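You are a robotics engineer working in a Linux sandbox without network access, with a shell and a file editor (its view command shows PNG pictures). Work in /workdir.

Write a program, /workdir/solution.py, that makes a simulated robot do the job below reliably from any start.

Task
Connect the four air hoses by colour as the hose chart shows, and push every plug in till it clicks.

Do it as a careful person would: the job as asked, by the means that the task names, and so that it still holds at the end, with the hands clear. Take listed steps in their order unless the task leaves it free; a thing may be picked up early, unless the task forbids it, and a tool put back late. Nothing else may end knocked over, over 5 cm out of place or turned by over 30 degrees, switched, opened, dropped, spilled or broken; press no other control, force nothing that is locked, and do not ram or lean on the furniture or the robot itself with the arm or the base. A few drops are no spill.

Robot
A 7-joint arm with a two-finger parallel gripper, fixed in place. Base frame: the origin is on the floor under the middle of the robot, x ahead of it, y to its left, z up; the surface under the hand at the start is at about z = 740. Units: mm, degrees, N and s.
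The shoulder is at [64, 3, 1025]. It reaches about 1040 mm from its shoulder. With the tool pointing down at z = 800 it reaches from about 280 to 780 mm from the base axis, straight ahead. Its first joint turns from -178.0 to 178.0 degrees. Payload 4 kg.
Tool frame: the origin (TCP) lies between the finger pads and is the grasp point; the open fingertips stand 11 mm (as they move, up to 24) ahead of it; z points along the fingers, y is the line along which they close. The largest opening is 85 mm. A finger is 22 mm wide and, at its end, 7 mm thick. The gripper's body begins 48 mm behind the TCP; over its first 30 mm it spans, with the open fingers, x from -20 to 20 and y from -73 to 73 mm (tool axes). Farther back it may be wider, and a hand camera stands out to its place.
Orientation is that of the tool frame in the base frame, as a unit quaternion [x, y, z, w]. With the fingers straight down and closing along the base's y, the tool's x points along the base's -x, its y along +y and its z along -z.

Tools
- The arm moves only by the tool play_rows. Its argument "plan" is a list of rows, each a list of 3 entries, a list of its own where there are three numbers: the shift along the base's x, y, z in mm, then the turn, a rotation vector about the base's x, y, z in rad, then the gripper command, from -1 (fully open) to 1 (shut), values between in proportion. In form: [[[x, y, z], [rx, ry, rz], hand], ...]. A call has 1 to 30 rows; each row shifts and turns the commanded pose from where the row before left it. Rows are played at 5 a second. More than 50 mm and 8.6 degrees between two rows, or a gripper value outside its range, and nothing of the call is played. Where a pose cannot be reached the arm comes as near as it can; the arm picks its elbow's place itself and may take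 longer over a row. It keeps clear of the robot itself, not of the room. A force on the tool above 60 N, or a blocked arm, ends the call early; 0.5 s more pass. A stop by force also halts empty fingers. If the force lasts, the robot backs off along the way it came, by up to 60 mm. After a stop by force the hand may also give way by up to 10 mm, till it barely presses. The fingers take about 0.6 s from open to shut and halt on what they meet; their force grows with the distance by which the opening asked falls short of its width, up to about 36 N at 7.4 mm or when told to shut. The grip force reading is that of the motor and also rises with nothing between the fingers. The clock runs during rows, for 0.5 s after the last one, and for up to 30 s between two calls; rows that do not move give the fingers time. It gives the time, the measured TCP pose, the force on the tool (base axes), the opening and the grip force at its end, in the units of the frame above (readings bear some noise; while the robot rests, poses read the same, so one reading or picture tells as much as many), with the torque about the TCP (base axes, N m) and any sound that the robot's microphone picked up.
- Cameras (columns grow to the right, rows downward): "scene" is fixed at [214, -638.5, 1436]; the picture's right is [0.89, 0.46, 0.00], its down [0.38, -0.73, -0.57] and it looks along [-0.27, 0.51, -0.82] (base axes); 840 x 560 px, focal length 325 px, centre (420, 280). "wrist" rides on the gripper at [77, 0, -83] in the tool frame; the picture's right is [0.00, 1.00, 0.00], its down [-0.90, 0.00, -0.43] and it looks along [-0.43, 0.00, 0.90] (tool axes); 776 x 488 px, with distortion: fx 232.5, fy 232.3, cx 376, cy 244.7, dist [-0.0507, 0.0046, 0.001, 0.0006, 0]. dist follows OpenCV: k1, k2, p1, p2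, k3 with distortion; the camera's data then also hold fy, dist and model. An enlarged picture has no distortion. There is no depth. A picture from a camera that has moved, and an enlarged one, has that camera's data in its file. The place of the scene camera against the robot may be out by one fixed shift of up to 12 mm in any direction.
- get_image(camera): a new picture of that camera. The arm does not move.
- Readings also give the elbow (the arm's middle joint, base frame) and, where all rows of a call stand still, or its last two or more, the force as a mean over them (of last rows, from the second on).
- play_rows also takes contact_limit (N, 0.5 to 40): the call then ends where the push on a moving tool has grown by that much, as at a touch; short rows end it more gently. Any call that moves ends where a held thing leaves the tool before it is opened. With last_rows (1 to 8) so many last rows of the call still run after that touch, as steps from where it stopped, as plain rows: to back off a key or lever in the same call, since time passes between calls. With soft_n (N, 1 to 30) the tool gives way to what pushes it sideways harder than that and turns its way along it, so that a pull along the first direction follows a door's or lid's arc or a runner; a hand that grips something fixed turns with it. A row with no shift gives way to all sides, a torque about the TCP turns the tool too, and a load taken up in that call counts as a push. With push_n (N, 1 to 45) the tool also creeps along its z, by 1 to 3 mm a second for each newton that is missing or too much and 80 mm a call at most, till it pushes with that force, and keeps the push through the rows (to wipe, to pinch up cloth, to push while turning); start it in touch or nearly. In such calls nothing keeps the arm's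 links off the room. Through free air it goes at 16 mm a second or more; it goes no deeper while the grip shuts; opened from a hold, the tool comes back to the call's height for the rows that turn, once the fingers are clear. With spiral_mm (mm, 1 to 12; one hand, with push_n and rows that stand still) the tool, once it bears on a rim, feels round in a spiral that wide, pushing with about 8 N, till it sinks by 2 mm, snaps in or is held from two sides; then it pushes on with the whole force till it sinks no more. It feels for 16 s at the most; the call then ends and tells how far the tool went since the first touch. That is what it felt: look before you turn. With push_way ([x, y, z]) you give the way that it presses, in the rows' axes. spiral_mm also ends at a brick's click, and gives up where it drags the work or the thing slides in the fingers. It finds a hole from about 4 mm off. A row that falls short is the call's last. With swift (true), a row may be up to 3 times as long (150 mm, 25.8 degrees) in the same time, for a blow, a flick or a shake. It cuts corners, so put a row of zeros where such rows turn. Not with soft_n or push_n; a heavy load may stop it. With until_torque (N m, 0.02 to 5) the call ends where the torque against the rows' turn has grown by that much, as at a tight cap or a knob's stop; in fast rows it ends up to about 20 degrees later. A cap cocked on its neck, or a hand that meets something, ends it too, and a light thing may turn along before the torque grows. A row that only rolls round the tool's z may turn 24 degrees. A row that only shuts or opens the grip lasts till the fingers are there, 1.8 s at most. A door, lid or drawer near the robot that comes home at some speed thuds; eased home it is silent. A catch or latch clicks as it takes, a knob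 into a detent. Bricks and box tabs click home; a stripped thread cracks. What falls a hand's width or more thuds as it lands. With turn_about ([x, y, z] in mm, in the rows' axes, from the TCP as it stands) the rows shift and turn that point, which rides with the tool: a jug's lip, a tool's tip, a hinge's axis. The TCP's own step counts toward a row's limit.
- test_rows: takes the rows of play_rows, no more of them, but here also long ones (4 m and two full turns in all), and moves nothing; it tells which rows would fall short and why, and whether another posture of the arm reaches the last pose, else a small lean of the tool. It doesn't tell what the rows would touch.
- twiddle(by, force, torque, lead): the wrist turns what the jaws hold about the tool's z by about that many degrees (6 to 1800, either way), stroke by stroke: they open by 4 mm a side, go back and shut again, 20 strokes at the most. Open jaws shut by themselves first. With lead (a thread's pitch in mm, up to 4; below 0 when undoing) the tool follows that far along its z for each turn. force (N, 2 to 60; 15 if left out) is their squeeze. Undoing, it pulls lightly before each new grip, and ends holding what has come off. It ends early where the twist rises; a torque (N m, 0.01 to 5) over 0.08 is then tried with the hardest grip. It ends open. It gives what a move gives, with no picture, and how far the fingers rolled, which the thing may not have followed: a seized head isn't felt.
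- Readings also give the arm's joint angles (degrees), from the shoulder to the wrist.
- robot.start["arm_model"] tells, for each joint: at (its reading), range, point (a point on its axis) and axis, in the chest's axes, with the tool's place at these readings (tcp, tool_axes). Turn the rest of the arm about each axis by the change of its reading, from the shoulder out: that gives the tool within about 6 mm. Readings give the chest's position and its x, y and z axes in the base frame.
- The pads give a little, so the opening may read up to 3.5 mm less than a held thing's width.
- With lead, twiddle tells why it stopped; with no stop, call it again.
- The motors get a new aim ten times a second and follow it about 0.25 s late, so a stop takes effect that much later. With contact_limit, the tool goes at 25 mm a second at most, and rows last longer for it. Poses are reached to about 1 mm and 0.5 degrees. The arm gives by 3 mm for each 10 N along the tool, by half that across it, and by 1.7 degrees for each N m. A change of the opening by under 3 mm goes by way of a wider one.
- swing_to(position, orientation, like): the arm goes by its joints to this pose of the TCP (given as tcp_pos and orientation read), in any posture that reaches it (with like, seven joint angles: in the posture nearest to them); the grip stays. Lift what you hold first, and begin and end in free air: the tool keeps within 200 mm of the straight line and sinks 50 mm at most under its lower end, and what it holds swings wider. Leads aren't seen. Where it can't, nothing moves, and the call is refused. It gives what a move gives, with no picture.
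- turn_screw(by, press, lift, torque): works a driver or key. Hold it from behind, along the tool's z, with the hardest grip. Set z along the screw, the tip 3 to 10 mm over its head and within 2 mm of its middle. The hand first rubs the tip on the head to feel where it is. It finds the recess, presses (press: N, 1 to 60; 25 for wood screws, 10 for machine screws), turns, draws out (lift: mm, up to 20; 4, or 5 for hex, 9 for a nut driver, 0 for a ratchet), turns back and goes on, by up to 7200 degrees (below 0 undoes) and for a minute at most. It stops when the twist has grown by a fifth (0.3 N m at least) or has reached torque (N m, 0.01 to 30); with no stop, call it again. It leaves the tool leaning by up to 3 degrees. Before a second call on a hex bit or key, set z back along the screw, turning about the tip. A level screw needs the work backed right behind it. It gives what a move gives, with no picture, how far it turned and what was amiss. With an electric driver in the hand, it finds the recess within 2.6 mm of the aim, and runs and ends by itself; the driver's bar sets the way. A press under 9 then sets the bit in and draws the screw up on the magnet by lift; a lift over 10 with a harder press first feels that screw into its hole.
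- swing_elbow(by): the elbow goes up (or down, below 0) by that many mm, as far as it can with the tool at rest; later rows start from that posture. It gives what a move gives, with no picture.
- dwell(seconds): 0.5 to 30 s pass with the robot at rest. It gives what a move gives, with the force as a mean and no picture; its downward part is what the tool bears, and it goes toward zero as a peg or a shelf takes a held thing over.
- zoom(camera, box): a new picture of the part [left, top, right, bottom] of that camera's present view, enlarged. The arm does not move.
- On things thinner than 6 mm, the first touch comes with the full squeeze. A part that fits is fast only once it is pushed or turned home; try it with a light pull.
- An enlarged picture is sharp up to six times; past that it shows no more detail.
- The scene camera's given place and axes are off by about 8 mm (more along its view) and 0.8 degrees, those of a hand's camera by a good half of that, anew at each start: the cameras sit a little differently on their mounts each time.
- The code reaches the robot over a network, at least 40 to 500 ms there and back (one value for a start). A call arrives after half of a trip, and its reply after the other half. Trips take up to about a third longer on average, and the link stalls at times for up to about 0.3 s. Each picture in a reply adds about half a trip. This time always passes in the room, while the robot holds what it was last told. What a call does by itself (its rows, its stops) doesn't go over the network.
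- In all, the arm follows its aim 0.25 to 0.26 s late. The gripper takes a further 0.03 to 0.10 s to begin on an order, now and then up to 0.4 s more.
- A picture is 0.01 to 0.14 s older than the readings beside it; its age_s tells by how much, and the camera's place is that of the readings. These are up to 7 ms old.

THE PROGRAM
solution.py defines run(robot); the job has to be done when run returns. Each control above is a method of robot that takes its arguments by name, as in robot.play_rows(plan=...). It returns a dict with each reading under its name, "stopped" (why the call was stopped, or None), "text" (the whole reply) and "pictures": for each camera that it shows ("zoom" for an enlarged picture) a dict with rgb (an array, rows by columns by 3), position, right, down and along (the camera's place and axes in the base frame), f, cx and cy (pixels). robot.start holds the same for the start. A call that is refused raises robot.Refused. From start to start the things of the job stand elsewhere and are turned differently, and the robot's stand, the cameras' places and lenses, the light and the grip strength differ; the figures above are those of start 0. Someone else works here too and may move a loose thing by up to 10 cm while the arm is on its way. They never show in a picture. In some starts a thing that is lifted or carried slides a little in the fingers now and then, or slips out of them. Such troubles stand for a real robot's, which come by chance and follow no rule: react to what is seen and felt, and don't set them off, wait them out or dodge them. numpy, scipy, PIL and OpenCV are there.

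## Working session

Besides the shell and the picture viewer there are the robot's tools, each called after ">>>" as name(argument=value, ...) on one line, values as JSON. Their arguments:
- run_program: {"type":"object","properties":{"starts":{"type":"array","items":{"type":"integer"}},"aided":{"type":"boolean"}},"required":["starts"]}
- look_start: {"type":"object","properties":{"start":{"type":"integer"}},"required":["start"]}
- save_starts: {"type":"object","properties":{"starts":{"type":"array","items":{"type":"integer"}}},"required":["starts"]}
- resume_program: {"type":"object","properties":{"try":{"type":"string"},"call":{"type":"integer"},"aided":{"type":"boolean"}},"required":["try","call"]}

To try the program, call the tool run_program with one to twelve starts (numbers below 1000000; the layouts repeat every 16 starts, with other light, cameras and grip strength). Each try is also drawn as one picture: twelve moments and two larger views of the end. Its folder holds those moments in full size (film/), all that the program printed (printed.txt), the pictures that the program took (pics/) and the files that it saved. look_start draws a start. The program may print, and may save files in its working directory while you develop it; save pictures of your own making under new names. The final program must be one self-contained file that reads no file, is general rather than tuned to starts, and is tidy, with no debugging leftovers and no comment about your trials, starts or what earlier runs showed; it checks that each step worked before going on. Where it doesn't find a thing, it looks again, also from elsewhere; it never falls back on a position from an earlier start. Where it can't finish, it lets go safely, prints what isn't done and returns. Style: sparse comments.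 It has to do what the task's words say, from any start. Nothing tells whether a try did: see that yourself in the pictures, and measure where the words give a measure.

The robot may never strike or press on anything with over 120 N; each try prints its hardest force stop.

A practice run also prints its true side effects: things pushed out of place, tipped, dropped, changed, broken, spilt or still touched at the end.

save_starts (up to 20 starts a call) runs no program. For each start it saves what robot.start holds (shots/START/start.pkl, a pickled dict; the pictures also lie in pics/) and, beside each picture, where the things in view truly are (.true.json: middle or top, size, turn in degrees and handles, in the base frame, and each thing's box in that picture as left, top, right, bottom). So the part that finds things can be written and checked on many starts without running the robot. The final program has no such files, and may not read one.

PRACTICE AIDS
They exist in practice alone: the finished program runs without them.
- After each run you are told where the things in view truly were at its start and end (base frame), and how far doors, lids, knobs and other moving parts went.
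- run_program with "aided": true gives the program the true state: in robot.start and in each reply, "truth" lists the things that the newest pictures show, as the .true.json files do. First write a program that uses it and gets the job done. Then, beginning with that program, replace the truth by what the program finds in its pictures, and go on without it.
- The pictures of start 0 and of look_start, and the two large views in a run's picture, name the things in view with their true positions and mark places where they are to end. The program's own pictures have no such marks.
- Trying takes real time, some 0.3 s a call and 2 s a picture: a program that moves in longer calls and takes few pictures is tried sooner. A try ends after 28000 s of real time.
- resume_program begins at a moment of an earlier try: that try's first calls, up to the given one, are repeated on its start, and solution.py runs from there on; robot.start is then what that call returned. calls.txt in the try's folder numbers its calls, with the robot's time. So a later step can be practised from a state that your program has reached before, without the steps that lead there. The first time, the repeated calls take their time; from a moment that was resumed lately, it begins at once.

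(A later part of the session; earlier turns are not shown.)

```bash
cd /workdir && cat src/e_plan.py
```

```text
def holding(lean, flip, back, skew=0):
    """A plug in the tool frame: its middle and axes (free side, across, nose).

    With `lean` 0 the fingers come square to its axis; with 55 they come from over its tail.
    `flip` says on which side the camera is, `back` how much nearer to the tail they grip,
    and `skew` how far the plug is turned out of the plane of the pads.
    """
    s, c = np.sin(np.radians(lean)), np.cos(np.radians(lean))
    nose, free = np.array([flip * c, 0, s]), np.array([flip * s, 0, -c])
    depth = FINGER_TIP * c + FINGER_HALF * abs(s) - 6
    return Pose((16 * s + back) * nose - depth * free, frame(turn(free, skew) @ nose, free))


def tool_for(hold, centre, axes):
    R = axes @ hold.R.T
    return Pose(centre - R @ hold.p, R)


def axes_of(plug):
    return frame(plug.axis, plug.free)


def twisting(deg):
    """The cost of turning a held end by so much more than suits its hose."""
    return (deg / 80) ** 2


def taut_height(place, anchor):
    return anchor[2] + np.sqrt(np.maximum(TAUT ** 2 - dist(flat(place), flat(anchor)) ** 2, 0))


class Planner:
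    """Chooses grips and ways; costs are about 1 for each thing that is a bit awkward."""

    # A plug for a port is gripped so far back that the fingers clear the port's rim.
    GRIPS = [(lean, flip, back) for lean, back in ((55, 0), (45, 2.5), (35, 4.5), (22, 4), (10, 3.5))
             for flip in (1, -1)]
    LOOSE_GRIPS = list(itertools.product((50, 30, 0, -25, -45), (1, -1), (0, 6, -4), (0,)))
    HOSE_GRIPS = list(itertools.product((0, 25, -25), (1, -1), (0,), (0,)))
    # These reach what lies crosswise at the edge of the arm's range.
    SKEW_GRIPS = list(itertools.product((20, -20, 35, -35), (1, -1), (0,), (40, -40)))

    def __init__(self, mover):
        self.mover, self.world = mover, mover.world
        self.failed, self.jammed, self.laid, self.hemmed = [], [], [], []

    def failures_near(self, place, reach):
        return sum(dist(centre, place) < reach for centre, _ in self.failed)

    def is_hemmed(self, plug):
        return any(dist(centre, plug.centre) < 8 for centre in self.hemmed)

    def crowding(self, balls):
        """How deep the spheres press into hoses."""
        depth = np.maximum(6 - self.world.hose_gap(balls), 0)
        return np.sqrt(depth.max()) * 0.5 + depth.max(-1).mean() / 12

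    def awkwardness(self, *poses):
        return np.mean([self.mover.postures(pose)[1].min(initial=np.inf) for pose in poses])

    def pick_cost(self, hold, opening, plug):
        world, pose = self.world, tool_for(hold, plug.centre, axes_of(plug))
        way = placed(hand_model(opening), pose) + np.outer([0, 15, 35, 70], [0, 0, 1, 0])[:, None]
        slack = 0 if plug.lead else np.clip(HEX_FLAT + 1 - world.room_at(plug.centre), 0, 4)
        room, height = world.gap(way, table=False) + slack, way[..., 2] - way[..., 3] - world.table
        pads, rest = room[:, :N_TIPS].min(), min(room[:, N_TIPS:].min(), height[:, N_TIPS:].min())
        if pads < 0.5 or rest < 2.5 or height.min() < -1.5:
            return np.inf
        closing = np.array([placed(hand_model(w)[:N_TIPS], pose) for w in np.linspace(8, opening, 4)])
        pinch = 7 * ramp(world.hose_gap(closing).min(), 4, 1)
        tight = 2 * ramp(pads, 4, 0.5) + 2 * ramp(rest, 8, 2.5)
        return pinch + tight + self.crowding(way[:, N_TIPS:]) + self.awkwardness(pose, shifted(pose, 30 * UP))

    def picks(self, colour, plug, grips):
        """(cost, hold, opening) for each of the grips in which the plug can be taken."""
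        self.world.mind_hoses(colour, plug)
        found = {}
        for grip in grips:
            hold, wider = holding(*grip), (grip in self.SKEW_GRIPS) * (6 if plug.lead else 14)
            cost, opening = min((self.pick_cost(hold, w + wider, plug) + (28 - w) / 6, w + wider) for w in (28, 22))
            cost += sum(1 + 2 * (angle_between(nose, hold.R[:, 2]) < 15)
                        for centre, nose in self.failed if dist(centre, plug.centre) < 15)
            if np.isfinite(cost):
                found[grip] = cost + 8 * self.is_hemmed(plug), hold, opening
        return found

    def seat(self, hold, name, yaw):
        return tool_for(hold, self.world.ports[name] + SEATED * UP, aimed(yaw, 0))

    def seat_cost(self, hold, name, yaw):
        pose = self.seat(hold, name, yaw)
        way = [shifted(pose, by) for by in (0, 25 * UP, 55 * UP, -20 * pose.R[:, 2], -40 * pose.R[:, 2])]
        hand = placed(hand_model(26), stacked(way))
        room = self.world.gap(hand, skip=name).min()
        if room < 6:
            return np.inf
        tried = sum(2 * ramp(abs(wrap(yaw - before)), 50, 10) for port, before in self.jammed if port == name)
        return 2 * ramp(room, 13, 6) + tried + self.crowding(hand) + self.awkwardness(way[0], way[2], way[4])

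    def seats(self, colour, name):
        """For each grip, (cost, yaw) of the ways to put a plug into a port."""
        self.world.mind_hoses(colour)
        found = {}
        for grip in self.GRIPS:
            costs = [(self.seat_cost(holding(*grip), name, yaw) + (55 - grip[0]) / 22, yaw)
                     for yaw in np.arange(0, 360, 10.)]
            found[grip] = sorted(c for c in costs if np.isfinite(c[0]))
        return found

    def way_up(self, pose, height, upright, first):
        """Poses that lead out by `first` and up to a height, with the tool turning upright or not."""
        (yaw, tilt), low = aim_of(pose.R), pose.p + first
        rise = max(height - low[2], 10)
        return [Pose(low, pose.R)] + [
            self.mover.arm.reachable(Pose(low + UP * rise * t, aimed(yaw, tilt * (1 - upright * t))))
            for t in steps(max(rise, 3 * abs(tilt) * upright))]

    def way_across(self, a, b, swing, anchor):
        """Poses from a to b; past an anchor they rise to keep its hose taut, and turn with it."""
        t = np.linspace(0, 1, 200)
        yaw, tilt = aim_of(a.R)
        course = np.column_stack([np.linspace(a.p, b.p, 200), yaw + swing * t, tilt + (aim_of(b.R)[1] - tilt) * t])
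        if anchor is not None:
            around = np.degrees(np.unwrap(np.radians(bearing(course[:, :3] - anchor))))
            course[:, 2] = np.maximum(course[:, 2], taut_height(course[:, :3], anchor))
            course[:, 3] += around - np.linspace(around[0], around[-1], 200)
        change = np.diff(course, axis=0)
        gone = np.r_[0, np.cumsum(np.maximum(dist(change[:, :3], 0), 3 * abs(change[:, 3:]).sum(1)))]
        picked = np.column_stack([np.interp(gone[-1] * steps(gone[-1]), gone, x) for x in course.T])
        return [self.mover.arm.reachable(Pose(row[:3], aimed(*row[3:]))) for row in picked]

    def departures(self, plug):
        """(cost, shift) of the ways to start along the table before a held end is lifted."""
        world = self.world
        if plug.lead:
            costs = (0, 0.4, 1.2)[::-1 if self.failures_near(plug.centre, 130) % 2 else 1]
            return [(cost, world.outward(plug.centre) * far + 14 * UP) for cost, far in zip(costs, (110, 60, 0))]
        # A nose that may lie under something is drawn back first.
        return [(0, -15 * plug.axis * (world.room_at(plug.centre + NOSE_END * plug.axis) < 6))]

    def variants(self, move, start, anchor):
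        """The ways to try for a move, the cheapest first."""
        extra = wrap(aim_of(move.end.R)[0] - aim_of(start.R)[0] - move.easy)
        extras = [extra] + [extra - 360 * np.sign(extra)] * int(abs(extra) > 120)
        if move.low:
            heights = [(0, 10, None), (1.5, 22, None), (4, 45, None)]
        elif move.port is None:
            heights = [(abs(rise - 0.5 * move.plug.lead) / 150, rise, None) for rise in (30, 70, 120, 180)]
        else:
            heights = [(rise / 150 + 2 * (anchor is not None), rise, None) for rise in (100, 135, 175, 220)]
            heights += [(rise / 150, rise, anchor) for rise in (100, 175, 220) if anchor is not None]
        found = []
        for (high, rise, taut), x, (leave, first), a, b, side in itertools.product(
                heights, extras, self.departures(move.plug), (1, 0), (0, 1), (0, 1) if move.port else (0,)):
            cost = high + twisting(x) + leave + 0.1 * (1 - a + b) + 0.5 * side
            found.append((cost, rise, taut, x + move.easy, first, a, b, side))
        return sorted(found, key=lambda variant: variant[0])

    def carry(self, colour, move, worst):
        """The best Way for a move that costs less than `worst`, or None."""
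        world, plug, end, best = self.world, move.plug, move.end, None
        world.mind_hoses(colour)
        anchor, start = world.anchor(colour), tool_for(move.hold, plug.centre, axes_of(plug))
        model = np.vstack([hand_model(16), plug_model(move.hold.p, move.hold.R[:, 2])])
        aside = (end.R @ move.hold.R)[:, 0] * 60 - 18 * UP
        for cost, rise, taut, swing, first, upright_a, upright_b, side in self.variants(move, start, anchor):
            if cost + 0.8 > worst:
                break
            tops = [max(world.middle[2] + rise, 0 if taut is None else taut_height(pose.p, taut))
                    for pose in (start, end)]
            slide = between(start, shifted(start, first + 4 * UP))
            if move.low:
                up, down = [shifted(start, flat(first) + rise * UP)], [shifted(end, (rise - 10) * UP)]
            else:
                up = self.way_up(start, tops[0], upright_a, 30 * UP + first)
                down = self.way_up(end, tops[1], upright_b, 30 * UP + side * aside)[::-1]
            poses = up + self.way_across(up[-1], down[0], swing, taut) + down[1:] + [shifted(end, 12 * UP)] * side
            if len(slide) > 1 and world.gap(placed(model, stacked(slide)), table=False).min() < 2:
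                continue
            balls = placed(model, stacked(poses))
            room = world.gap(balls).min(1)
            if (room < np.minimum(12, min(room[0], room[-1]) - 1)).any():
                continue
            if anchor is not None:
                stretch = dist(balls[:, -1, :3], anchor).max()
                if stretch > max(TETHER - 0.8 * plug.lead, dist(plug.centre + 30 * UP, anchor) + 8):
                    continue
            cost += 2 * self.crowding(balls[len(up) - 1:-1] + [0, 0, 0, 8]) + ramp(room[1:-1].min(), 30, 12)
            poses = [*slide, *poses, end]
            run = cost + 0.8 < worst and self.mover.track(poses, self.mover.joints, 0.3)
            if run and cost + run[1] / 4 < worst:
                above = self.way_up(start, world.middle[2] + np.clip(rise, 30, 135), upright_a, 30 * UP)
                rising = self.mover.track(above, run[0][0], 6)
                if rising:
                    worst = cost + run[1] / 4
                    best = Way(worst, poses, run[0], (above[::-1], rising[0][::-1]))
        return best

    def best_move(self, colour, moves):
        best = None
        for k, move in enumerate(sorted(moves, key=lambda m: m.cost + m.twist)[:40]):
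            if best and (move.cost + move.twist + 1.2 > best.cost or k > 12):
                break
            way = self.carry(colour, move, best.cost - move.cost if best else np.inf)
            if way:
                best = move._replace(cost=move.cost + way.cost, way=way)
        return best

    def way_to_seated(self, name):
        """The best Way from free air to a grip on the plug in a port."""
        world, found = self.world, []
        world.mind_hoses(world.seated[name], Plug(world.ports[name] + SEATED * UP, -UP))
        height = world.top_near(world.ports[name], 250) + 50
        grips = sorted((self.seat_cost(holding(*grip), name, yaw), grip, yaw)
                       for grip in self.GRIPS for yaw in np.arange(0, 360, 10.))
        for (cost, grip, yaw), upright in itertools.product(grips[:30], (0, 1)):
            pose = self.seat(holding(*grip), name, yaw)
            poses = self.way_up(pose, height, upright, -40 * pose.R[:, 2])[::-1] + [pose]
            hand = placed(hand_model(26), stacked(poses))
            roomy = np.isfinite(cost) and world.gap(hand, skip=name).min() > 5
            run = roomy and self.mover.track(poses, self.mover.joints, 0.3)
            if run:
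                found.append(Way(cost + 3 * self.crowding(hand + [0, 0, 0, 6]) + run[1] / 4, poses, run[0], None))
        if not found:
            raise Trouble(f"the plug in port {name} cannot be reached")
        return min(found, key=lambda way: way.cost)

    def inner_side(self, colour, plug, others):
        """The level direction from a plug towards the other leg of its hose, or None."""
        across = np.cross(UP, plug.axis)
        points = [other.centre for other in others] or self.world.traces[colour]
        return across * np.sign(across @ (np.mean(points, 0) - plug.centre)) if len(points) else None

    def unwinding(self, colour, plug, place):
        """The turn about the upright after which a plug, brought to a place, points away from its anchor."""
        anchor, points = self.world.anchor(colour), self.world.traces[colour]
        away = bearing(plug.centre - anchor)
        turn_round = wrap(away - bearing(plug.axis))
        if abs(turn_round) > 120 and len(points):
            side = np.sign(np.cross(anchor - plug.centre, points.mean(0) - plug.centre)[2])
            turn_round -= 360 * side * (np.sign(turn_round) == side)
        return turn_round + wrap(bearing(place - anchor) - away)

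    def easy_swing(self, colour, plug, others, names):
        """The turn about the upright that suits the hose as the plug goes to the first of the free ports."""
        ports = [self.world.ports[name] for name in names]
        if len(ports) == 1:
            return self.unwinding(colour, plug, ports[0])
        # The hose's bend is to face the second port, and a little the side where its other end lies.
        inner = self.inner_side(colour, plug, others)
        facing = unit(ports[1] - ports[0]) + 0.6 * self.world.outward(plug.centre)
        return 0. if inner is None else wrap(bearing(facing) - bearing(inner))

    def direct(self, colour, plugs, names, seats):
        """The best move of a plug straight into the first port, or None; and what the port alone costs."""
        moves, least = [], np.inf
        for plug in plugs:
            others = [p for p in plugs if p is not plug]
            easy = self.easy_swing(colour, plug, others, names)
            left = sum(5 * ramp(self.world.room_at(p.centre), IN_THE_OPEN, 30) for p in others)
            picks = self.picks(colour, plug, self.GRIPS)
            for grip, ways in seats.items():
                ranked = sorted([(more, twisting(wrap(yaw - bearing(plug.axis) - easy)), yaw) for more, yaw in ways],
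                                key=lambda way: way[0] + way[1])
                for k, (more, twist, yaw) in enumerate(ranked[:9:2]):
                    least = min(least, more + twist)
                    if grip in picks:
                        cost, hold, opening = picks[grip]
                        end = shifted(self.seat(hold, names[0], yaw), HOVER * UP)
                        moves.append(Move(cost + more + left + k / 20, plug, hold, opening, end, easy, twist, names[0]))
        return self.best_move(colour, moves), least

    def crosses(self, colour, line):
        """Whether a line passes over a hose of another colour that has a loose end."""
        loose = [p for c, p in self.world.traces.items() if c != colour and len(p)
                 and list(self.world.seated.values()).count(c) < 2]
        return bool(loose) and cKDTree(flat(np.vstack(loose))).query(flat(line))[0].min() < 14

    def overhang(self, point):
        """How far a point is in front of the blocks, where the table may end."""
        return max((self.world.middle - point) @ self.world.back - 150, 0)

    def resting_places(self, colour, plug, others, port, seats):
        """(cost, plug) of places beside the blocks from which a plug goes easily into a port."""
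        world, places = self.world, []
        world.mind_hoses(colour)
        anchor = world.anchor(colour)
        own_side = world.outward(np.mean([p.centre for p in (plug, *others)], 0))
        for u, v in itertools.product((-390, -350, -310, -270, -230, 230, 270, 310, 350, 390), range(-140, 141, 40)):
            centre = flat(world.middle) + world.right * u + world.back * v + UP * (world.table + HEX_FLAT)
            cost = dist(centre, plug.centre) / 150 + 4 * ramp(world.room_at(centre), IN_THE_OPEN + 15, 55)
            if anchor is None:
                cost += 15 * (world.outward(centre) @ own_side < 0)
                cost += 1.5 * self.crosses(colour, np.linspace(plug.centre, centre, 30))
            else:
                if dist(centre, anchor) > TETHER - 35:
                    continue
                cost += 3 * self.crosses(colour, np.linspace(anchor, centre, 30)[6:])
                cost += 2 * ramp(dist(centre, anchor), 240, 120)
                cost += angle_between(flat(port - anchor), flat(centre - anchor)) / 120
            for other in others:
                cost += 4 * ramp((centre - other.centre) @ self.inner_side(colour, other, [plug]), 45, 0)
            for way in heading(np.arange(0, 360, 30.)):
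                around = np.array([[*(centre + s * way), 0] for s in (-60, -30, 0, 30)])
                more = 3 * ramp(world.hose_gap(around).min(), 40, 10)
                more += angle_between(way, flat(plug.axis)) / (60 if anchor is None else 200)
                more += sum(2 * ramp(dist(centre, tried.centre), 90, 40) * ramp(angle_between(way, tried.axis), 70, 30)
                            for tried in self.laid)
                if anchor is None:
                    more += (self.overhang(centre - 220 * way) / 90) ** 2
                else:
                    more += angle_between(way, flat(centre - anchor)) / 40
                if world.gap(around, table=False).min() > 25:
                    places.append((cost + more, Plug(centre, way)))
        ease = {grip: ways[0][0] for grip, ways in seats.items() if ways}
        grips, rated = sorted(ease, key=ease.get)[:7], []
        for cost, place in sorted(places, key=lambda p: p[0])[:60]:
            askew = [place._replace(axis=turn(UP, off) @ place.axis) for off in (-12, 12)]
            later = min([ease[grip] + max(self.pick_cost(holding(*grip), 28, p) for p in askew) for grip in grips],
                        default=0)
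            rated.append((cost + min(later, 12), place))
            if len(rated) >= 20 and min(r[0] for r in rated) < cost + 4:
                break
        rated.sort(key=lambda p: p[0])
        return [(cost - rated[0][0], place) for cost, place in rated[:8]]

    def far_places(self, colour, plug):
        """(cost, plug) of places beside the blocks at which a hose lies straight from its anchor."""
        world, places = self.world, []
        world.mind_hoses(colour)
        anchor, out = world.anchor(colour), world.outward(plug.centre)
        for onward, far, askew in itertools.product(np.arange(-0.9, 0.4, 0.15), (320, 290, 260), (0, -35, 35)):
            way = unit(out + onward * world.back)
            place = Plug(flat(anchor) + far * way + UP * (world.table + HEX_FLAT), turn(UP, askew) @ way)
            around = np.array([[*(place.centre + s * place.axis), 0] for s in (-30, 0, 30)])
            cost = 6 * abs(onward) + (320 - far) / 12 + abs(askew) / 35 + 3 * ramp(world.hose_gap(around).min(), 40, 10)
            cost += sum(4 * ramp(dist(place.centre, tried.centre), 90, 40) for tried in self.laid)
            if world.gap(around, table=False).min() > 25:
                places.append((cost, place))
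        return places

    def shift(self, colour, holds, places, low=False):
        """The best way to take a plug, or its hose, and lay it at one of the places, or None.

        With `low` it is drawn there just above the table.
        """
        moves = []
        for plug in holds:
            picks = self.picks(colour, plug, (self.HOSE_GRIPS if plug.lead else self.LOOSE_GRIPS) + self.SKEW_GRIPS)
            # A hose that is lifted by its middle can stay hanging on a finger.
            risk = plug.lead / 50 + 10 * ramp(plug.lead, 120, 200)
            # In a skewed grip the plug swings round as the fingers close.
            swing = 2.5 + 8 * (not plug.lead and self.world.room_at(plug.centre) < NOSE_END + 6)
            picks = [(cost + risk + abs(lean) / 60 + abs(back) / 4 + swing * bool(skew), hold, opening)
                     for (lean, _, back, skew), (cost, hold, opening) in picks.items()]
            self.world.mind_hoses(colour)
            for (cost, hold, opening), (more, place) in itertools.product(
                    sorted(picks, key=lambda p: p[0])[:6], places):
                centre = place.centre - 0.7 * plug.lead * place.axis
                place = place._replace(centre=centre + self.overhang(centre) * self.world.back)
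                more += self.pick_cost(hold, max(opening - 2, 26), place)
                anchor, easy = self.world.anchor(colour), wrap(bearing(place.axis) - bearing(plug.axis))
                if anchor is not None:
                    askew = wrap(bearing(place.axis) - bearing(place.centre - anchor))
                    easy = self.unwinding(colour, plug, place.centre) + askew
                if np.isfinite(more):
                    end = tool_for(hold, place.centre + 10 * UP, axes_of(place))
                    moves.append(Move(cost + more + abs(easy) / 150, plug, hold, opening, end, easy, low=low))
        return self.best_move(colour, moves)
```

```bash
cd /workdir && cat src/f_work.py
```

```text
class Worker:
    """Does the job, plug by plug."""

    def __init__(self, robot):
        self.mover = Mover(robot)
        self.world = self.mover.world
        self.planner = Planner(self.mover)
        self.links, self.last_seen, self.proud, self.pops = {}, {}, [], 0

    def free_ports(self, colour):
        """The rear port comes first: only at the front ones can the hand keep clear of the finished arch."""
        names = [name for name in self.links[colour] if name not in self.world.seated]
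        return sorted(names, key=lambda name: -self.world.ports[name] @ self.world.back)

    def look_over(self, place, k, facing=None):
        """Go to the k-th of three places from which to see `place` and the ports."""
        world = self.world
        aim = flat(0.65 * place + 0.35 * world.middle) + UP * (world.table + 30)
        out = world.outward(place)
        way = -UP + (-0.2 * out, 0.15 * out + 0.3 * world.back, 0.15 * out - 0.25 * world.back)[k]
        way += 0.25 * unit(flat(aim - world.shoulder)) * (facing is not None)
        show = [place] * 4 + [place + 70 * heading(a) for a in (0., 90., 180., 270.)]
        show += [world.ports[name] + 30 * UP for name in "14AD"]
        floor = world.top_near(aim, 500) + 50
        self.mover.look_at(aim, (350, 390, 430, 480), way, facing, floor, np.array(show) if facing is None else None)
        return self.mover.picture()

    def spots(self, view, colour, place, on_blocks=False):
        """Likely loose plugs in a view, the best first."""
        found = plug_spots(view, colour, self.world, colour == "black" and not on_blocks)
        tops = [self.world.ports[n] + UP * h for n in self.world.seated for h in (5, 20, 35)]
        found = [s for s in found if all(angle_between(s.centre - view.pos, t - view.pos) > 1.6 for t in tops)]
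        return sorted(found, key=lambda s: dist(s.centre, place) / 1200 - s.score)

    def inspect(self, colour, place, thorough):
        """Trace the hoses round a place from three sides; returns the loose plugs of one colour."""
        world, wanted = self.world, len(self.free_ports(colour))
        for _ in range(2):
            views = [self.look_over(place, 0)]
            spots = self.spots(views[0], colour, place, thorough)
            spots = [s for s in spots if s.score > (0.33 if thorough else 0.48)][:wanted + (3 if thorough else 1)]
            if not spots and wanted == 2:
                return []
            if thorough or not spots or dist(spots[0].centre, place) < 120:
                break
            place = spots[0].centre
        close = [(spot, []) for spot in spots if dist(spot.centre, place) < 330]
        for k in range(3):
            if k:
                views.append(self.look_over(place, k))
            for spot, zooms in close:
                ray = unit(views[0].pos - spot.centre)
                zooms.append(self.mover.zoom(np.array([spot.centre, spot.centre + 60 * ray]), 42))
        world.traces = {c: trace_hose(views, c, world) for c in COLOURS}
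        plugs = [fit_plug(zooms, spot, colour, world) for spot, zooms in close]
        note("inspect", colour, *[tell(world, p) for p in plugs], {c: (len(p), int(p[:, 2].max(initial=0))) for c, p in world.traces.items()})  # dbg
        keep("inspect", dict(colour=colour, place=place, views=[(v.picture, v.hand) for v in views], close=[(tuple(s), [(v.picture, v.hand) for v in z]) for s, z in close], seated=dict(world.seated), joints=self.mover.joints))  # dbg
        for other in COLOURS:
            if other != colour and self.free_ports(other):
                seen = [s for s in self.spots(views[0], other, place) if s.score > 0.7][:2]
                if seen:
                    self.last_seen[other] = seen[0].centre
                    ends = [s.centre + t * s.axis for s in seen for t in (-21, -16, 16, 21)]
                    world.traces[other] = np.vstack([world.traces[other], ends])
        world.mind_hoses()
        found, own = [], world.traces[colour]
        tailed = [dist(own, p.centre - 36 * p.axis).min(initial=99) < 8 for p in plugs]
        plugs = [p._replace(score=p.score + 0.06 * tail) for p, tail in zip(plugs, tailed)]
        for plug in sorted(plugs, key=lambda p: -p.score):
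            loose = all(dist(plug.centre, world.ports[n] + SEATED * UP) > 12 for n in world.seated)
            if plug.score > LIKELY and loose and all(dist(plug.centre, p.centre) > 12 for p in found):
                found.append(plug)
        return found[:wanted]

    def trace_more(self, place):
        """Add to the traces what the hand hid, by looking with it turned round."""
        facing = bearing(self.mover.pose.R[:, 0]) + 180
        views = [self.look_over(place, k, facing) for k in (2, 1, 0)]
        self.world.traces = {c: np.vstack([points, trace_hose(views, c, self.world)])
                             for c, points in self.world.traces.items()}
        self.world.mind_hoses()
        keep("more", dict(place=place, views=[(v.picture, v.hand) for v in views]))  # dbg

    def loose_part(self, colour):
        """The course of a hose that is plugged in at one end, from its other end on."""
        anchor = self.world.anchor(colour)
        return [] if anchor is None else hose_line(self.world.traces[colour], anchor)[::-1]

    def find(self, colour):
        """The loose plugs of a colour; none if only the hose that leads to one can be made out."""
        world = self.world
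        places = [self.last_seen[colour]] if colour in self.last_seen else []
        places += [flat(world.middle) + UP * world.table + world.right * u + world.back * v
                   for u, v in ((-240, 0), (240, 0), (0, -60), (0, 90), (-380, 0), (380, 0))]
        for thorough, place in itertools.product((False, True), places):
            plugs = self.inspect(colour, place, thorough)
            if 0 < len(plugs) < len(self.free_ports(colour)):
                plugs = max(self.inspect(colour, plugs[0].centre, True), plugs, key=len)
            line = [] if plugs else self.loose_part(colour)
            if len(line) > 45:
                self.last_seen[colour] = flat(line[0]) + UP * world.table
                plugs = self.inspect(colour, self.last_seen[colour], True)
                if not plugs and len(self.loose_part(colour)) > 45:
                    return []
            if plugs:
                self.last_seen[colour] = np.mean([p.centre for p in plugs], 0)
                return plugs
        raise Impasse(f"no loose {colour} plug was found")

    def look_closely(self, colour, plug, opening):
        """The plug as it shows from just above."""
        view = self.mover.zoom(plug.centre, 40)
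        keep("near", dict(colour=colour, plug=tuple(plug), view=(view.picture, view.hand)))  # dbg
        if plug.lead:
            return plug
        patch = Patch(view, plug.centre, colour)
        seen = match_plug([patch], plug, (3, 3, 0, 6, 0))
        moved = seen.centre - plug.centre
        note("near", moved @ axes_of(plug), angle_between(seen.axis, plug.axis), seen.score)  # dbg
        if seen.score < LIKELY - 0.05 or np.linalg.norm(moved) > 10:
            there = seen.score > 0.35 and np.linalg.norm(moved) < 4
            hidden = min(map(self.world.room_at, np.linspace(view.pos, plug.centre, 30)[:-4])) < 4
            if not (there or hidden or patch.tint_match(plug.centre[None], plug.axis[None])[0] > 0.3):
                raise Trouble(f"the {colour} plug is no longer where it was")
            return plug
        if hose_beside(view, seen, opening) and not self.planner.is_hemmed(plug):
            self.planner.hemmed.append(plug.centre)
            raise Trouble(f"a hose lies right beside the {colour} plug")
        # From low behind, the camera tells little about the place along the plug.
        if abs(unit(view.pos - plug.centre) @ plug.axis) > 0.75:
            return seen._replace(centre=seen.centre - plug.axis * (moved @ plug.axis))
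        return seen

    def take(self, colour, move):
        """Grip the plug or its hose; returns how it sits in the hand."""
        mover, (down, postures) = self.mover, move.way.approach
        mover.grip(move.opening)
        self.world.mind_hoses()
        mover.travel(down[0], postures[0])
        if mover.follow(down[1:], postures[1:], 2) < len(down) - 1:
            raise Trouble("the hand met something on its way down")
        seen = self.look_closely(colour, move.plug, move.opening)
        pose = tool_for(move.hold, seen.centre, axes_of(seen))
        mover.glide([shifted(pose, 14 * UP)], 4)
        mover.trim(shifted(pose, 14 * UP), 1.3)
        mover.glide([pose], 3, 3.)
        note("down", mover.pose.p - pose.p, mover.state["stopped"])  # dbg
        if not mover.state["stopped"] and mover.pose.p[2] > pose.p[2] + 0.8:
            mover.glide([pose], 3, 1.)
        if mover.pose.p[2] > pose.p[2] + 2.2:
            raise Trouble("the fingers met something beside the plug")
        middle = (seen.centre - mover.pose.p) @ mover.pose.R * [1, 0, 1]
        nose = seen.axis @ mover.pose.R * [1, 0, 1]
        mover.grip(0)
        note("width", mover.width, mover.force)  # dbg
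        if not self.holds(move):
            raise Trouble(f"the fingers did not close on the {colour} end alone")
        return Pose(middle, frame(nose, move.hold.R[:, 0]))

    def holds(self, move):
        low, high = HOSE_WIDTHS if move.plug.lead else PLUG_WIDTHS
        return low < self.mover.width < (move.opening - 3 if abs(move.hold.R[1, 2]) > 0.1 else high)

    def clicked(self, since):
        events = [s for s in self.mover.sounds[since:] if "snap" in s or "click" in s or "pop" in s]
        return bool(events) and "pop" not in events[-1]

    def push(self, force, **options):
        self.mover.call("play_rows", plan=[self.mover.row()] * 8, push_n=force, push_way=[0, 0, -1], **options)
        if force > 5: note("pushed", force, (self.mover.pose.p - self.aim.p) @ self.aim.R, self.mover.force, [self.mover.state.get("heard")], self.mover.state["stopped"], self.mover.width)  # dbg

    def press(self, force=20):
        """Push the held plug firmly down, then take the load off."""
        self.push(force)
        self.push(2)

    def insert(self, colour, move, hold):
        mover, yaw = self.mover, aim_of(move.end.R @ move.hold.R)[0]
        seat = self.planner.seat(hold, move.port, yaw)
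        self.aim = Pose(seat.p, aimed(yaw, 0))  # dbg
        hover, since = shifted(seat, HOVER * UP), len(mover.sounds)

        def sunk():
            off = mover.pose.p - seat.p
            return self.holds(move) and abs(off[2]) < 9 and np.hypot(*off[:2]) < 9

        for spiral in (5, 9):
            mover.settle(hover)
            view = mover.zoom(np.array([self.world.ports[move.port], self.world.ports[move.port] + 50 * UP]), 22)  # dbg
            keep("hover", dict(colour=colour, hold=tuple(hold), pose=tuple(mover.pose), name=move.port, width=mover.width, view=(view.picture, view.hand)))  # dbg
            note("hover", mover.pose.p - hover.p)  # dbg
            mover.glide([shifted(seat, 4 * UP)], 4, 2.)
            note("touch", (mover.pose.p - seat.p) @ aimed(yaw, 0), mover.force)  # dbg
            self.push(14, spiral_mm=spiral)
            smoothly = self.clicked(since)
            if sunk() or smoothly:
                self.press()
            # So deep down, the plug has slid back and the fingers bear on the port.
            if sunk() and not self.clicked(since) and mover.pose.p[2] < seat.p[2] - 3:
                note("REGRIP")  # dbg
                mover.grip(24)
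                mover.glide([shifted(mover.pose, 8 * UP)])
                mover.grip(0)
                self.press()
            if self.clicked(since):
                if not smoothly:
                    self.press(25)
                self.world.plug_in(move.port, colour)
                note("SEATED", move.port)  # dbg
                return
            keep("stuck", mover.zoom(mover.pose.p + 20 * mover.pose.R[:, 2], 35).rgb)  # dbg
            mover.glide([shifted(mover.pose, UP * (hover.p[2] - mover.pose.p[2]))], 15, 5.)
            if not self.holds(move):
                break
        raise Trouble(f"the {colour} plug did not click into port {move.port}")

    def lay(self, pose):
        """Lower what is held from just above the table till it lies."""
        self.mover.glide([shifted(pose, -10.5 * UP)], 2.5, 2.)

    def climb_out(self, firsts):
        """Rise till no hose can still hang on the hand; false if something holds it."""
        mover, world, best = self.mover, self.world, None
        height = max(world.top_near(mover.pose.p, 250) + 50, world.middle[2] + (ARCH + 30) * bool(world.seated))
        for k, (first, upright) in enumerate(itertools.product(firsts, (0, 1))):
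            poses = self.planner.way_up(mover.pose, height, upright, first)
            room = world.gap(placed(hand_model(26), stacked(poses))).min()
            run = mover.track(poses, mover.joints, 6)
            cost = k + (run[1] if run else 100) + 50 * (room < 1)
            if best is None or cost < best[0]:
                best = cost, poses, run and run[0]
        return mover.follow(best[1], best[2], 3) == len(best[1])

    def unhook(self, twirl):
        """Give way to a hose that pulls on the hand, then turn and move out from under it."""
        mover = self.mover
        pull = mover.force
        note("UNHOOK", pull, mover.state["wrist_torque"], mover.state["stopped"], mover.pose.p)  # dbg
        keep("hook", [mover.picture().rgb, mover.call("get_image", camera="scene")["pictures"]["scene"]["rgb"]])  # dbg
        if np.linalg.norm(pull) > 1.8:
            slack = shifted(mover.pose, 45 * unit(pull))
            lever = np.cross(pull, mover.state["wrist_torque"])
            clear = Pose(slack.p - 50 * unit(flat(lever)), turn(UP, twirl) @ slack.R)
            poses = between(mover.pose, slack) + between(slack, clear)
            free = self.world.gap(placed(hand_model(26), stacked(poses))).min(1) > 5
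            mover.follow(poses[:int(np.cumprod(free).sum())], None, 2)

    def withdraw(self, from_port):
        """Let go and get the hand out into free air."""
        mover = self.mover
        # A laid plug may turn crosswise; a wide opening keeps it from wedging.
        roomy = self.world.gap(placed(hand_model(48), mover.pose), table=False).min() > 3
        loose = np.clip(mover.width + 6, 26, 42) if mover.opening == 0 else 26
        mover.grip(48 if roomy and not from_port else loose)
        firsts = [-d * mover.pose.R[:, 2] for d in (40, 25)] if from_port else [30 * UP]
        for twirl in (0, 90, -170, -80, 170, 0):
            if self.climb_out(firsts):
                break
            self.unhook(twirl)
            firsts = [10 * UP]
        else:
            mover.glide([mover.arm.reachable(shifted(mover.pose, 200 * UP))], 20)
        if mover.opening > 28:
            mover.grip(28)

    def perform(self, colour, move):
        """Take a hose's end to its port or resting place; if that fails, lay it back."""
        mover, way, back, at_port = self.mover, move.way, [], False
        note("PLAN", colour, move.port, "cost", move.cost, "lean", round(np.degrees(np.arcsin(move.hold.R[2, 2]))), "flip", int(np.sign(move.hold.R[0, 2])), "lead", move.plug.lead, "from", tell(self.world, move.plug), "to", tell(self.world, Plug(move.end.p + move.end.R @ move.hold.p, (move.end.R @ move.hold.R)[:, 0 if move.port else 2])), "easy", round(move.easy), "top", round(max(q.p[2] for q in way.poses) - self.world.middle[2]))  # dbg
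        try:
            hold = self.take(colour, move)
            back = [shifted(mover.pose, 10 * UP)]
            passed = mover.follow(way.poses, way.postures, 6)
            back = way.poses[1:passed][::-1] + back
            if not self.holds(move):
                self.last_seen[colour] = flat(mover.pose.p) + UP * self.world.table
                raise Trouble(f"the {colour} end slipped in the fingers")
            if passed < len(way.poses):
                raise HeldUp(f"the {colour} end was held up on its way")
            if move.port:
                self.insert(colour, move, hold)
                self.planner.laid, at_port = [], True
            else:
                self.lay(move.end)
                self.last_seen[colour] = move.end.p
                self.planner.laid.append(Plug(move.end.p, move.end.R @ move.hold.R[:, 2]))
        except Trouble:
            self.planner.failed.append((move.plug.centre, move.hold.R[:, 2]))
            if move.port and len(back) > 1 and self.holds(move):
                self.planner.jammed.append((move.port, aim_of(move.end.R @ move.hold.R)[0]))
            if back and mover.width > HOSE_WIDTHS[0] and mover.pursue(back, 6):
                self.lay(back[-1])
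                self.last_seen[colour] = move.plug.centre
            raise
        finally:
            self.withdraw(at_port)

    def holds_on_hose(self, colour, plug):
        """Places where a hose can be gripped near a loose plug, or near its loose end if that is hidden."""
        def course():
            if plug is None:
                return self.loose_part(colour)[6:]
            return hose_line(self.world.traces[colour], plug.centre + FERRULE_END * plug.axis)

        if len(course()) < (64 if plug is None else 40):
            self.trace_more(self.last_seen[colour])
        anchor = self.world.anchor(colour)
        holds = [hold for hold in hose_holds(course(), self.world.traces[colour], self.world)
                 if anchor is None or dist(hold.centre, anchor) > 70]
        if plug is not None and plug.centre[2] < self.world.table + 12:
            axis = unit(flat(plug.axis))
            centre = flat(plug.centre) - 38 * axis
            holds.append(Plug(centre + UP * (self.world.floor_under(centre, 16) + 6.8), axis, lead=38.))
        return holds

    def choose_shift(self, colour, plug, others, seats):
        """The best way to move a loose end into the open, by its plug or else by its hose; None if there is none."""
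        planner, port = self.planner, self.world.ports[self.free_ports(colour)[-1]]
        places = plug and planner.resting_places(colour, plug, others, port, seats)
        move = plug and planner.shift(colour, [plug], places)
        if move is None or move.cost > 8:
            holds = self.holds_on_hose(colour, plug)
            if holds and not plug:
                places = planner.resting_places(colour, holds[0], others, port, seats)
            other = planner.shift(colour, holds, places)
            note("shift", move and move.cost, "drag", other and other.cost)  # dbg
            if other and (move is None or other.cost + 1 < move.cost):
                return other
        return move

    def first_shift(self, colour, plugs, wanted, seats):
        """A shift for the first of the wanted plugs that allows one."""
        for plug in wanted:
            move = self.choose_shift(colour, plug, [p for p in plugs if p is not plug], seats)
            if move:
                return move

    def clearing_move(self, colour, plugs, seats, least_room):
        """While both ends are loose: a shift that gives one plug open space and the other some room, if needed."""
        if len(self.free_ports(colour)) < 2 or len(self.planner.laid) > 2:
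            return None
        ranked = self.world.hemmed_in(plugs)
        if self.world.room_at(ranked[-1].centre) >= IN_THE_OPEN:
            ranked = [plug for plug in ranked if self.world.room_at(plug.centre) < least_room]
        return self.first_shift(colour, plugs, ranked, seats)

    def freeing_move(self, colour, plugs):
        """With one end plugged in: a shift that draws the hose out from under what it has caught on."""
        plug = plugs[0] if plugs else None
        move = plug and self.planner.shift(colour, plugs, self.planner.far_places(colour, plug), True)
        holds = [] if move and move.cost < 12 else self.holds_on_hose(colour, plug)
        other = holds and self.planner.shift(colour, holds, self.planner.far_places(colour, holds[0]), True)
        note("FREE", move and move.cost, "drag", other and other.cost)  # dbg
        return min(filter(None, (move, other)), key=lambda m: m.cost, default=None)

    def advance(self, colour, caught):
        """Put an end of the hose into its port, or lay it where that gets easier."""
        snapshot(self)  # dbg
        plugs, names = self.find(colour), self.free_ports(colour)
        seats = self.planner.seats(colour, names[0])
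        if len(names) == 1 and (caught or len(self.planner.laid) < 3 and self.world.under_rod(colour)):
            move = self.freeing_move(colour, plugs)
        else:
            move = self.clearing_move(colour, plugs, seats, 0)
        if move is None:
            move, least = self.planner.direct(colour, plugs, names, seats)
            least += 3 * len(self.planner.laid)
            if move is None or move.cost > least + 7:
                other = self.first_shift(colour, plugs, self.world.hemmed_in(plugs) or [None], seats)
                note("direct", move and move.cost, "least", least, "shift", other and other.cost)  # dbg
                if other and (move is None or other.cost + least + 2 < move.cost):
                    move = other
        if move is None:
            raise Impasse(f"the {colour} plug cannot be reached")
        self.perform(colour, move)

    def clear(self, colour):
        """Draw a hose's plugs away from the blocks before other hoses arch over them."""
        self.planner.laid = []
        for _ in range(4):
            snapshot(self)  # dbg
            try:
                plugs = self.find(colour)
                move = self.clearing_move(colour, plugs, {}, 45)
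                if move is None:
                    return
                self.perform(colour, move)
                left = [p for p in plugs if dist(p.centre, move.plug.centre) > 1]
                if len(plugs) == 2 and all(self.world.room_at(p.centre) >= 45 for p in left):
                    return
            except Trouble as trouble:
                note("TROUBLE", trouble)  # dbg
                print("Setback:", trouble)

    def connect(self, colour, left):
        """Work on a hose till only `left` of its ends are loose."""
        self.planner.laid, impasses, hold_ups = [], 0, 0
        for _ in range(12 - 5 * left):
            if len(self.free_ports(colour)) <= left or impasses > 2 - left or self.mover.state["time_s"] > PATIENCE_S:
                return
            caught, hold_ups = divmod(hold_ups, 2)
            try:
                self.advance(colour, caught)
            except Trouble as trouble:
                note("TROUBLE", trouble)  # dbg
                print("Setback:", trouble)
                impasses += isinstance(trouble, Impasse)
                hold_ups += isinstance(trouble, HeldUp)
            if sum("pop" in sound for sound in self.mover.sounds) > self.pops:
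                self.check_ports()

    def port_patches(self):
        """For each plug in a port, how it shows from both sides and from the front."""
        world, mover = self.world, self.mover
        patches, ports = {name: [] for name in world.seated}, np.array(list(world.ports.values()))
        for aside, onward in ((1.3, 0.75), (0.2, 1.1), (-1.3, 0.75)):
            try:
                mover.look_at(world.middle, (380, 430, 480), aside * world.right + onward * world.back - UP,
                              None, world.table + 260, ports)
            except Trouble:
                continue
            for name, colour in world.seated.items():
                centre = world.ports[name] + SEATED * UP
                view = mover.zoom(centre, 40)
                self.dbg.append((name, colour, view.picture, view.hand))  # dbg
                if view.sees(centre + np.outer([-20, 0, 20], UP)[None]).all():
                    patches[name].append(Patch(view, centre, colour))
        return patches

    def check_ports(self):
        """Count a port that shows no plug as free again; returns how far the others' plugs stand out."""
        world, rises = self.world, {}
        pops = sum("pop" in sound for sound in self.mover.sounds)
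        self.dbg = []  # dbg
        for name, patches in self.port_patches().items():
            top = world.ports[name]
            match = max((p.tint_match((top + SEATED * UP)[None], -UP[None])[0] for p in patches), default=1)
            patches = [p for p in patches if p.align_on_port(top) > 0.35]
            if match < (0.42 if pops > self.pops else 0.15):
                self.last_seen[world.seated.pop(name)] = flat(world.middle) + UP * world.table
            else:
                rises[name] = plug_rise(patches, top) if patches else np.inf
            note("CHECK", name, match, len(patches), rises.get(name))  # dbg
        keep("check", self.dbg)  # dbg
        self.pops = pops
        return levelled(rises)

    def press_home(self, name):
        """Take hold of a plug in its port again and push it down."""
        mover, world, top = self.mover, self.world, self.world.ports[name]
        views = [self.look_over(top, k) for k in range(3)]
        world.traces = {c: trace_hose(views, c, world) for c in COLOURS}
        self.trace_more(top)
        way = self.planner.way_to_seated(name)
        self.aim = Pose(way.poses[-1].p, aimed(0., 0))  # dbg
        note("PLAN press", name, "cost", way.cost, "aim", np.round(aim_of(way.poses[-1].R)))  # dbg
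        print(f"Pressing the plug in port {name} again.")
        mover.grip(26)
        world.mind_hoses()
        mover.travel(way.poses[0], way.postures[0])
        try:
            if mover.follow(way.poses[1:], way.postures[1:], 3) < len(way.poses) - 1:
                raise Trouble("the hand met something on its way down")
            mover.settle(way.poses[-1])
            mover.grip(0)
            if mover.width < PLUG_WIDTHS[0]:
                raise Trouble(f"the fingers missed the plug in port {name}")
            self.press()
        except Trouble:
            self.planner.jammed.append((name, aim_of(way.poses[-1].R)[0]))
            raise
        finally:
            self.withdraw(True)

    def secure(self):
        """A tug at a hose can draw a plug out a little without a sound; push such plugs home again."""
        pressed = set()
        for _ in range(3):
            rises = self.check_ports()
            self.proud = [name for name, rise in rises.items()
                          if rise > PROUD and (name not in pressed or 2 * PROUD < rise < np.inf)]
            if FORCE and not pressed: self.proud = list(rises)  # dbg
            if not self.proud:
                return
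            for name in list(self.proud):
                try:
                    self.press_home(name)
                    self.proud.remove(name)
                    pressed.add(name)
                except Trouble as trouble:
                    note("TROUBLE", trouble)  # dbg
                    print("Setback:", trouble)

    def work(self):
        self.mover.grip(28)
        self.links = survey(self.mover)
        keep("world", dict(ports=self.world.ports, back=self.world.back, chart=self.world.chart, mount=self.mover.mount, links=self.links))  # dbg
        self.connect_all()

    def connect_all(self):
        """Short spans are finished first; the long ones then pass over them."""
        order = sorted(COLOURS, key=lambda c: dist(*(self.world.ports[name] for name in self.links[c])) // 20)
        for colour in order[2:]:
            if len(self.free_ports(colour)) == 2:
                self.clear(colour)
        for _ in range(3):
            for colour, left in zip(order + order[2:], (0, 0, 1, 1, 0, 0)):
                self.connect(colour, left)
            self.secure()
            if len(self.world.seated) == len(self.world.ports):
                return


def run(robot):
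    worker = Worker(robot)
    try:
        worker.work()
    except Trouble as trouble:
        print("Stopped:", trouble)
    if not worker.links:
        print("Not done: no hose is connected.")
    for colour in worker.links:
        for name in worker.free_ports(colour):
            print(f"Not done: the {colour} hose is not plugged into port {name}.")
    for name in worker.proud:
        print(f"Not done: the plug in port {name} may not be fully home.")
```

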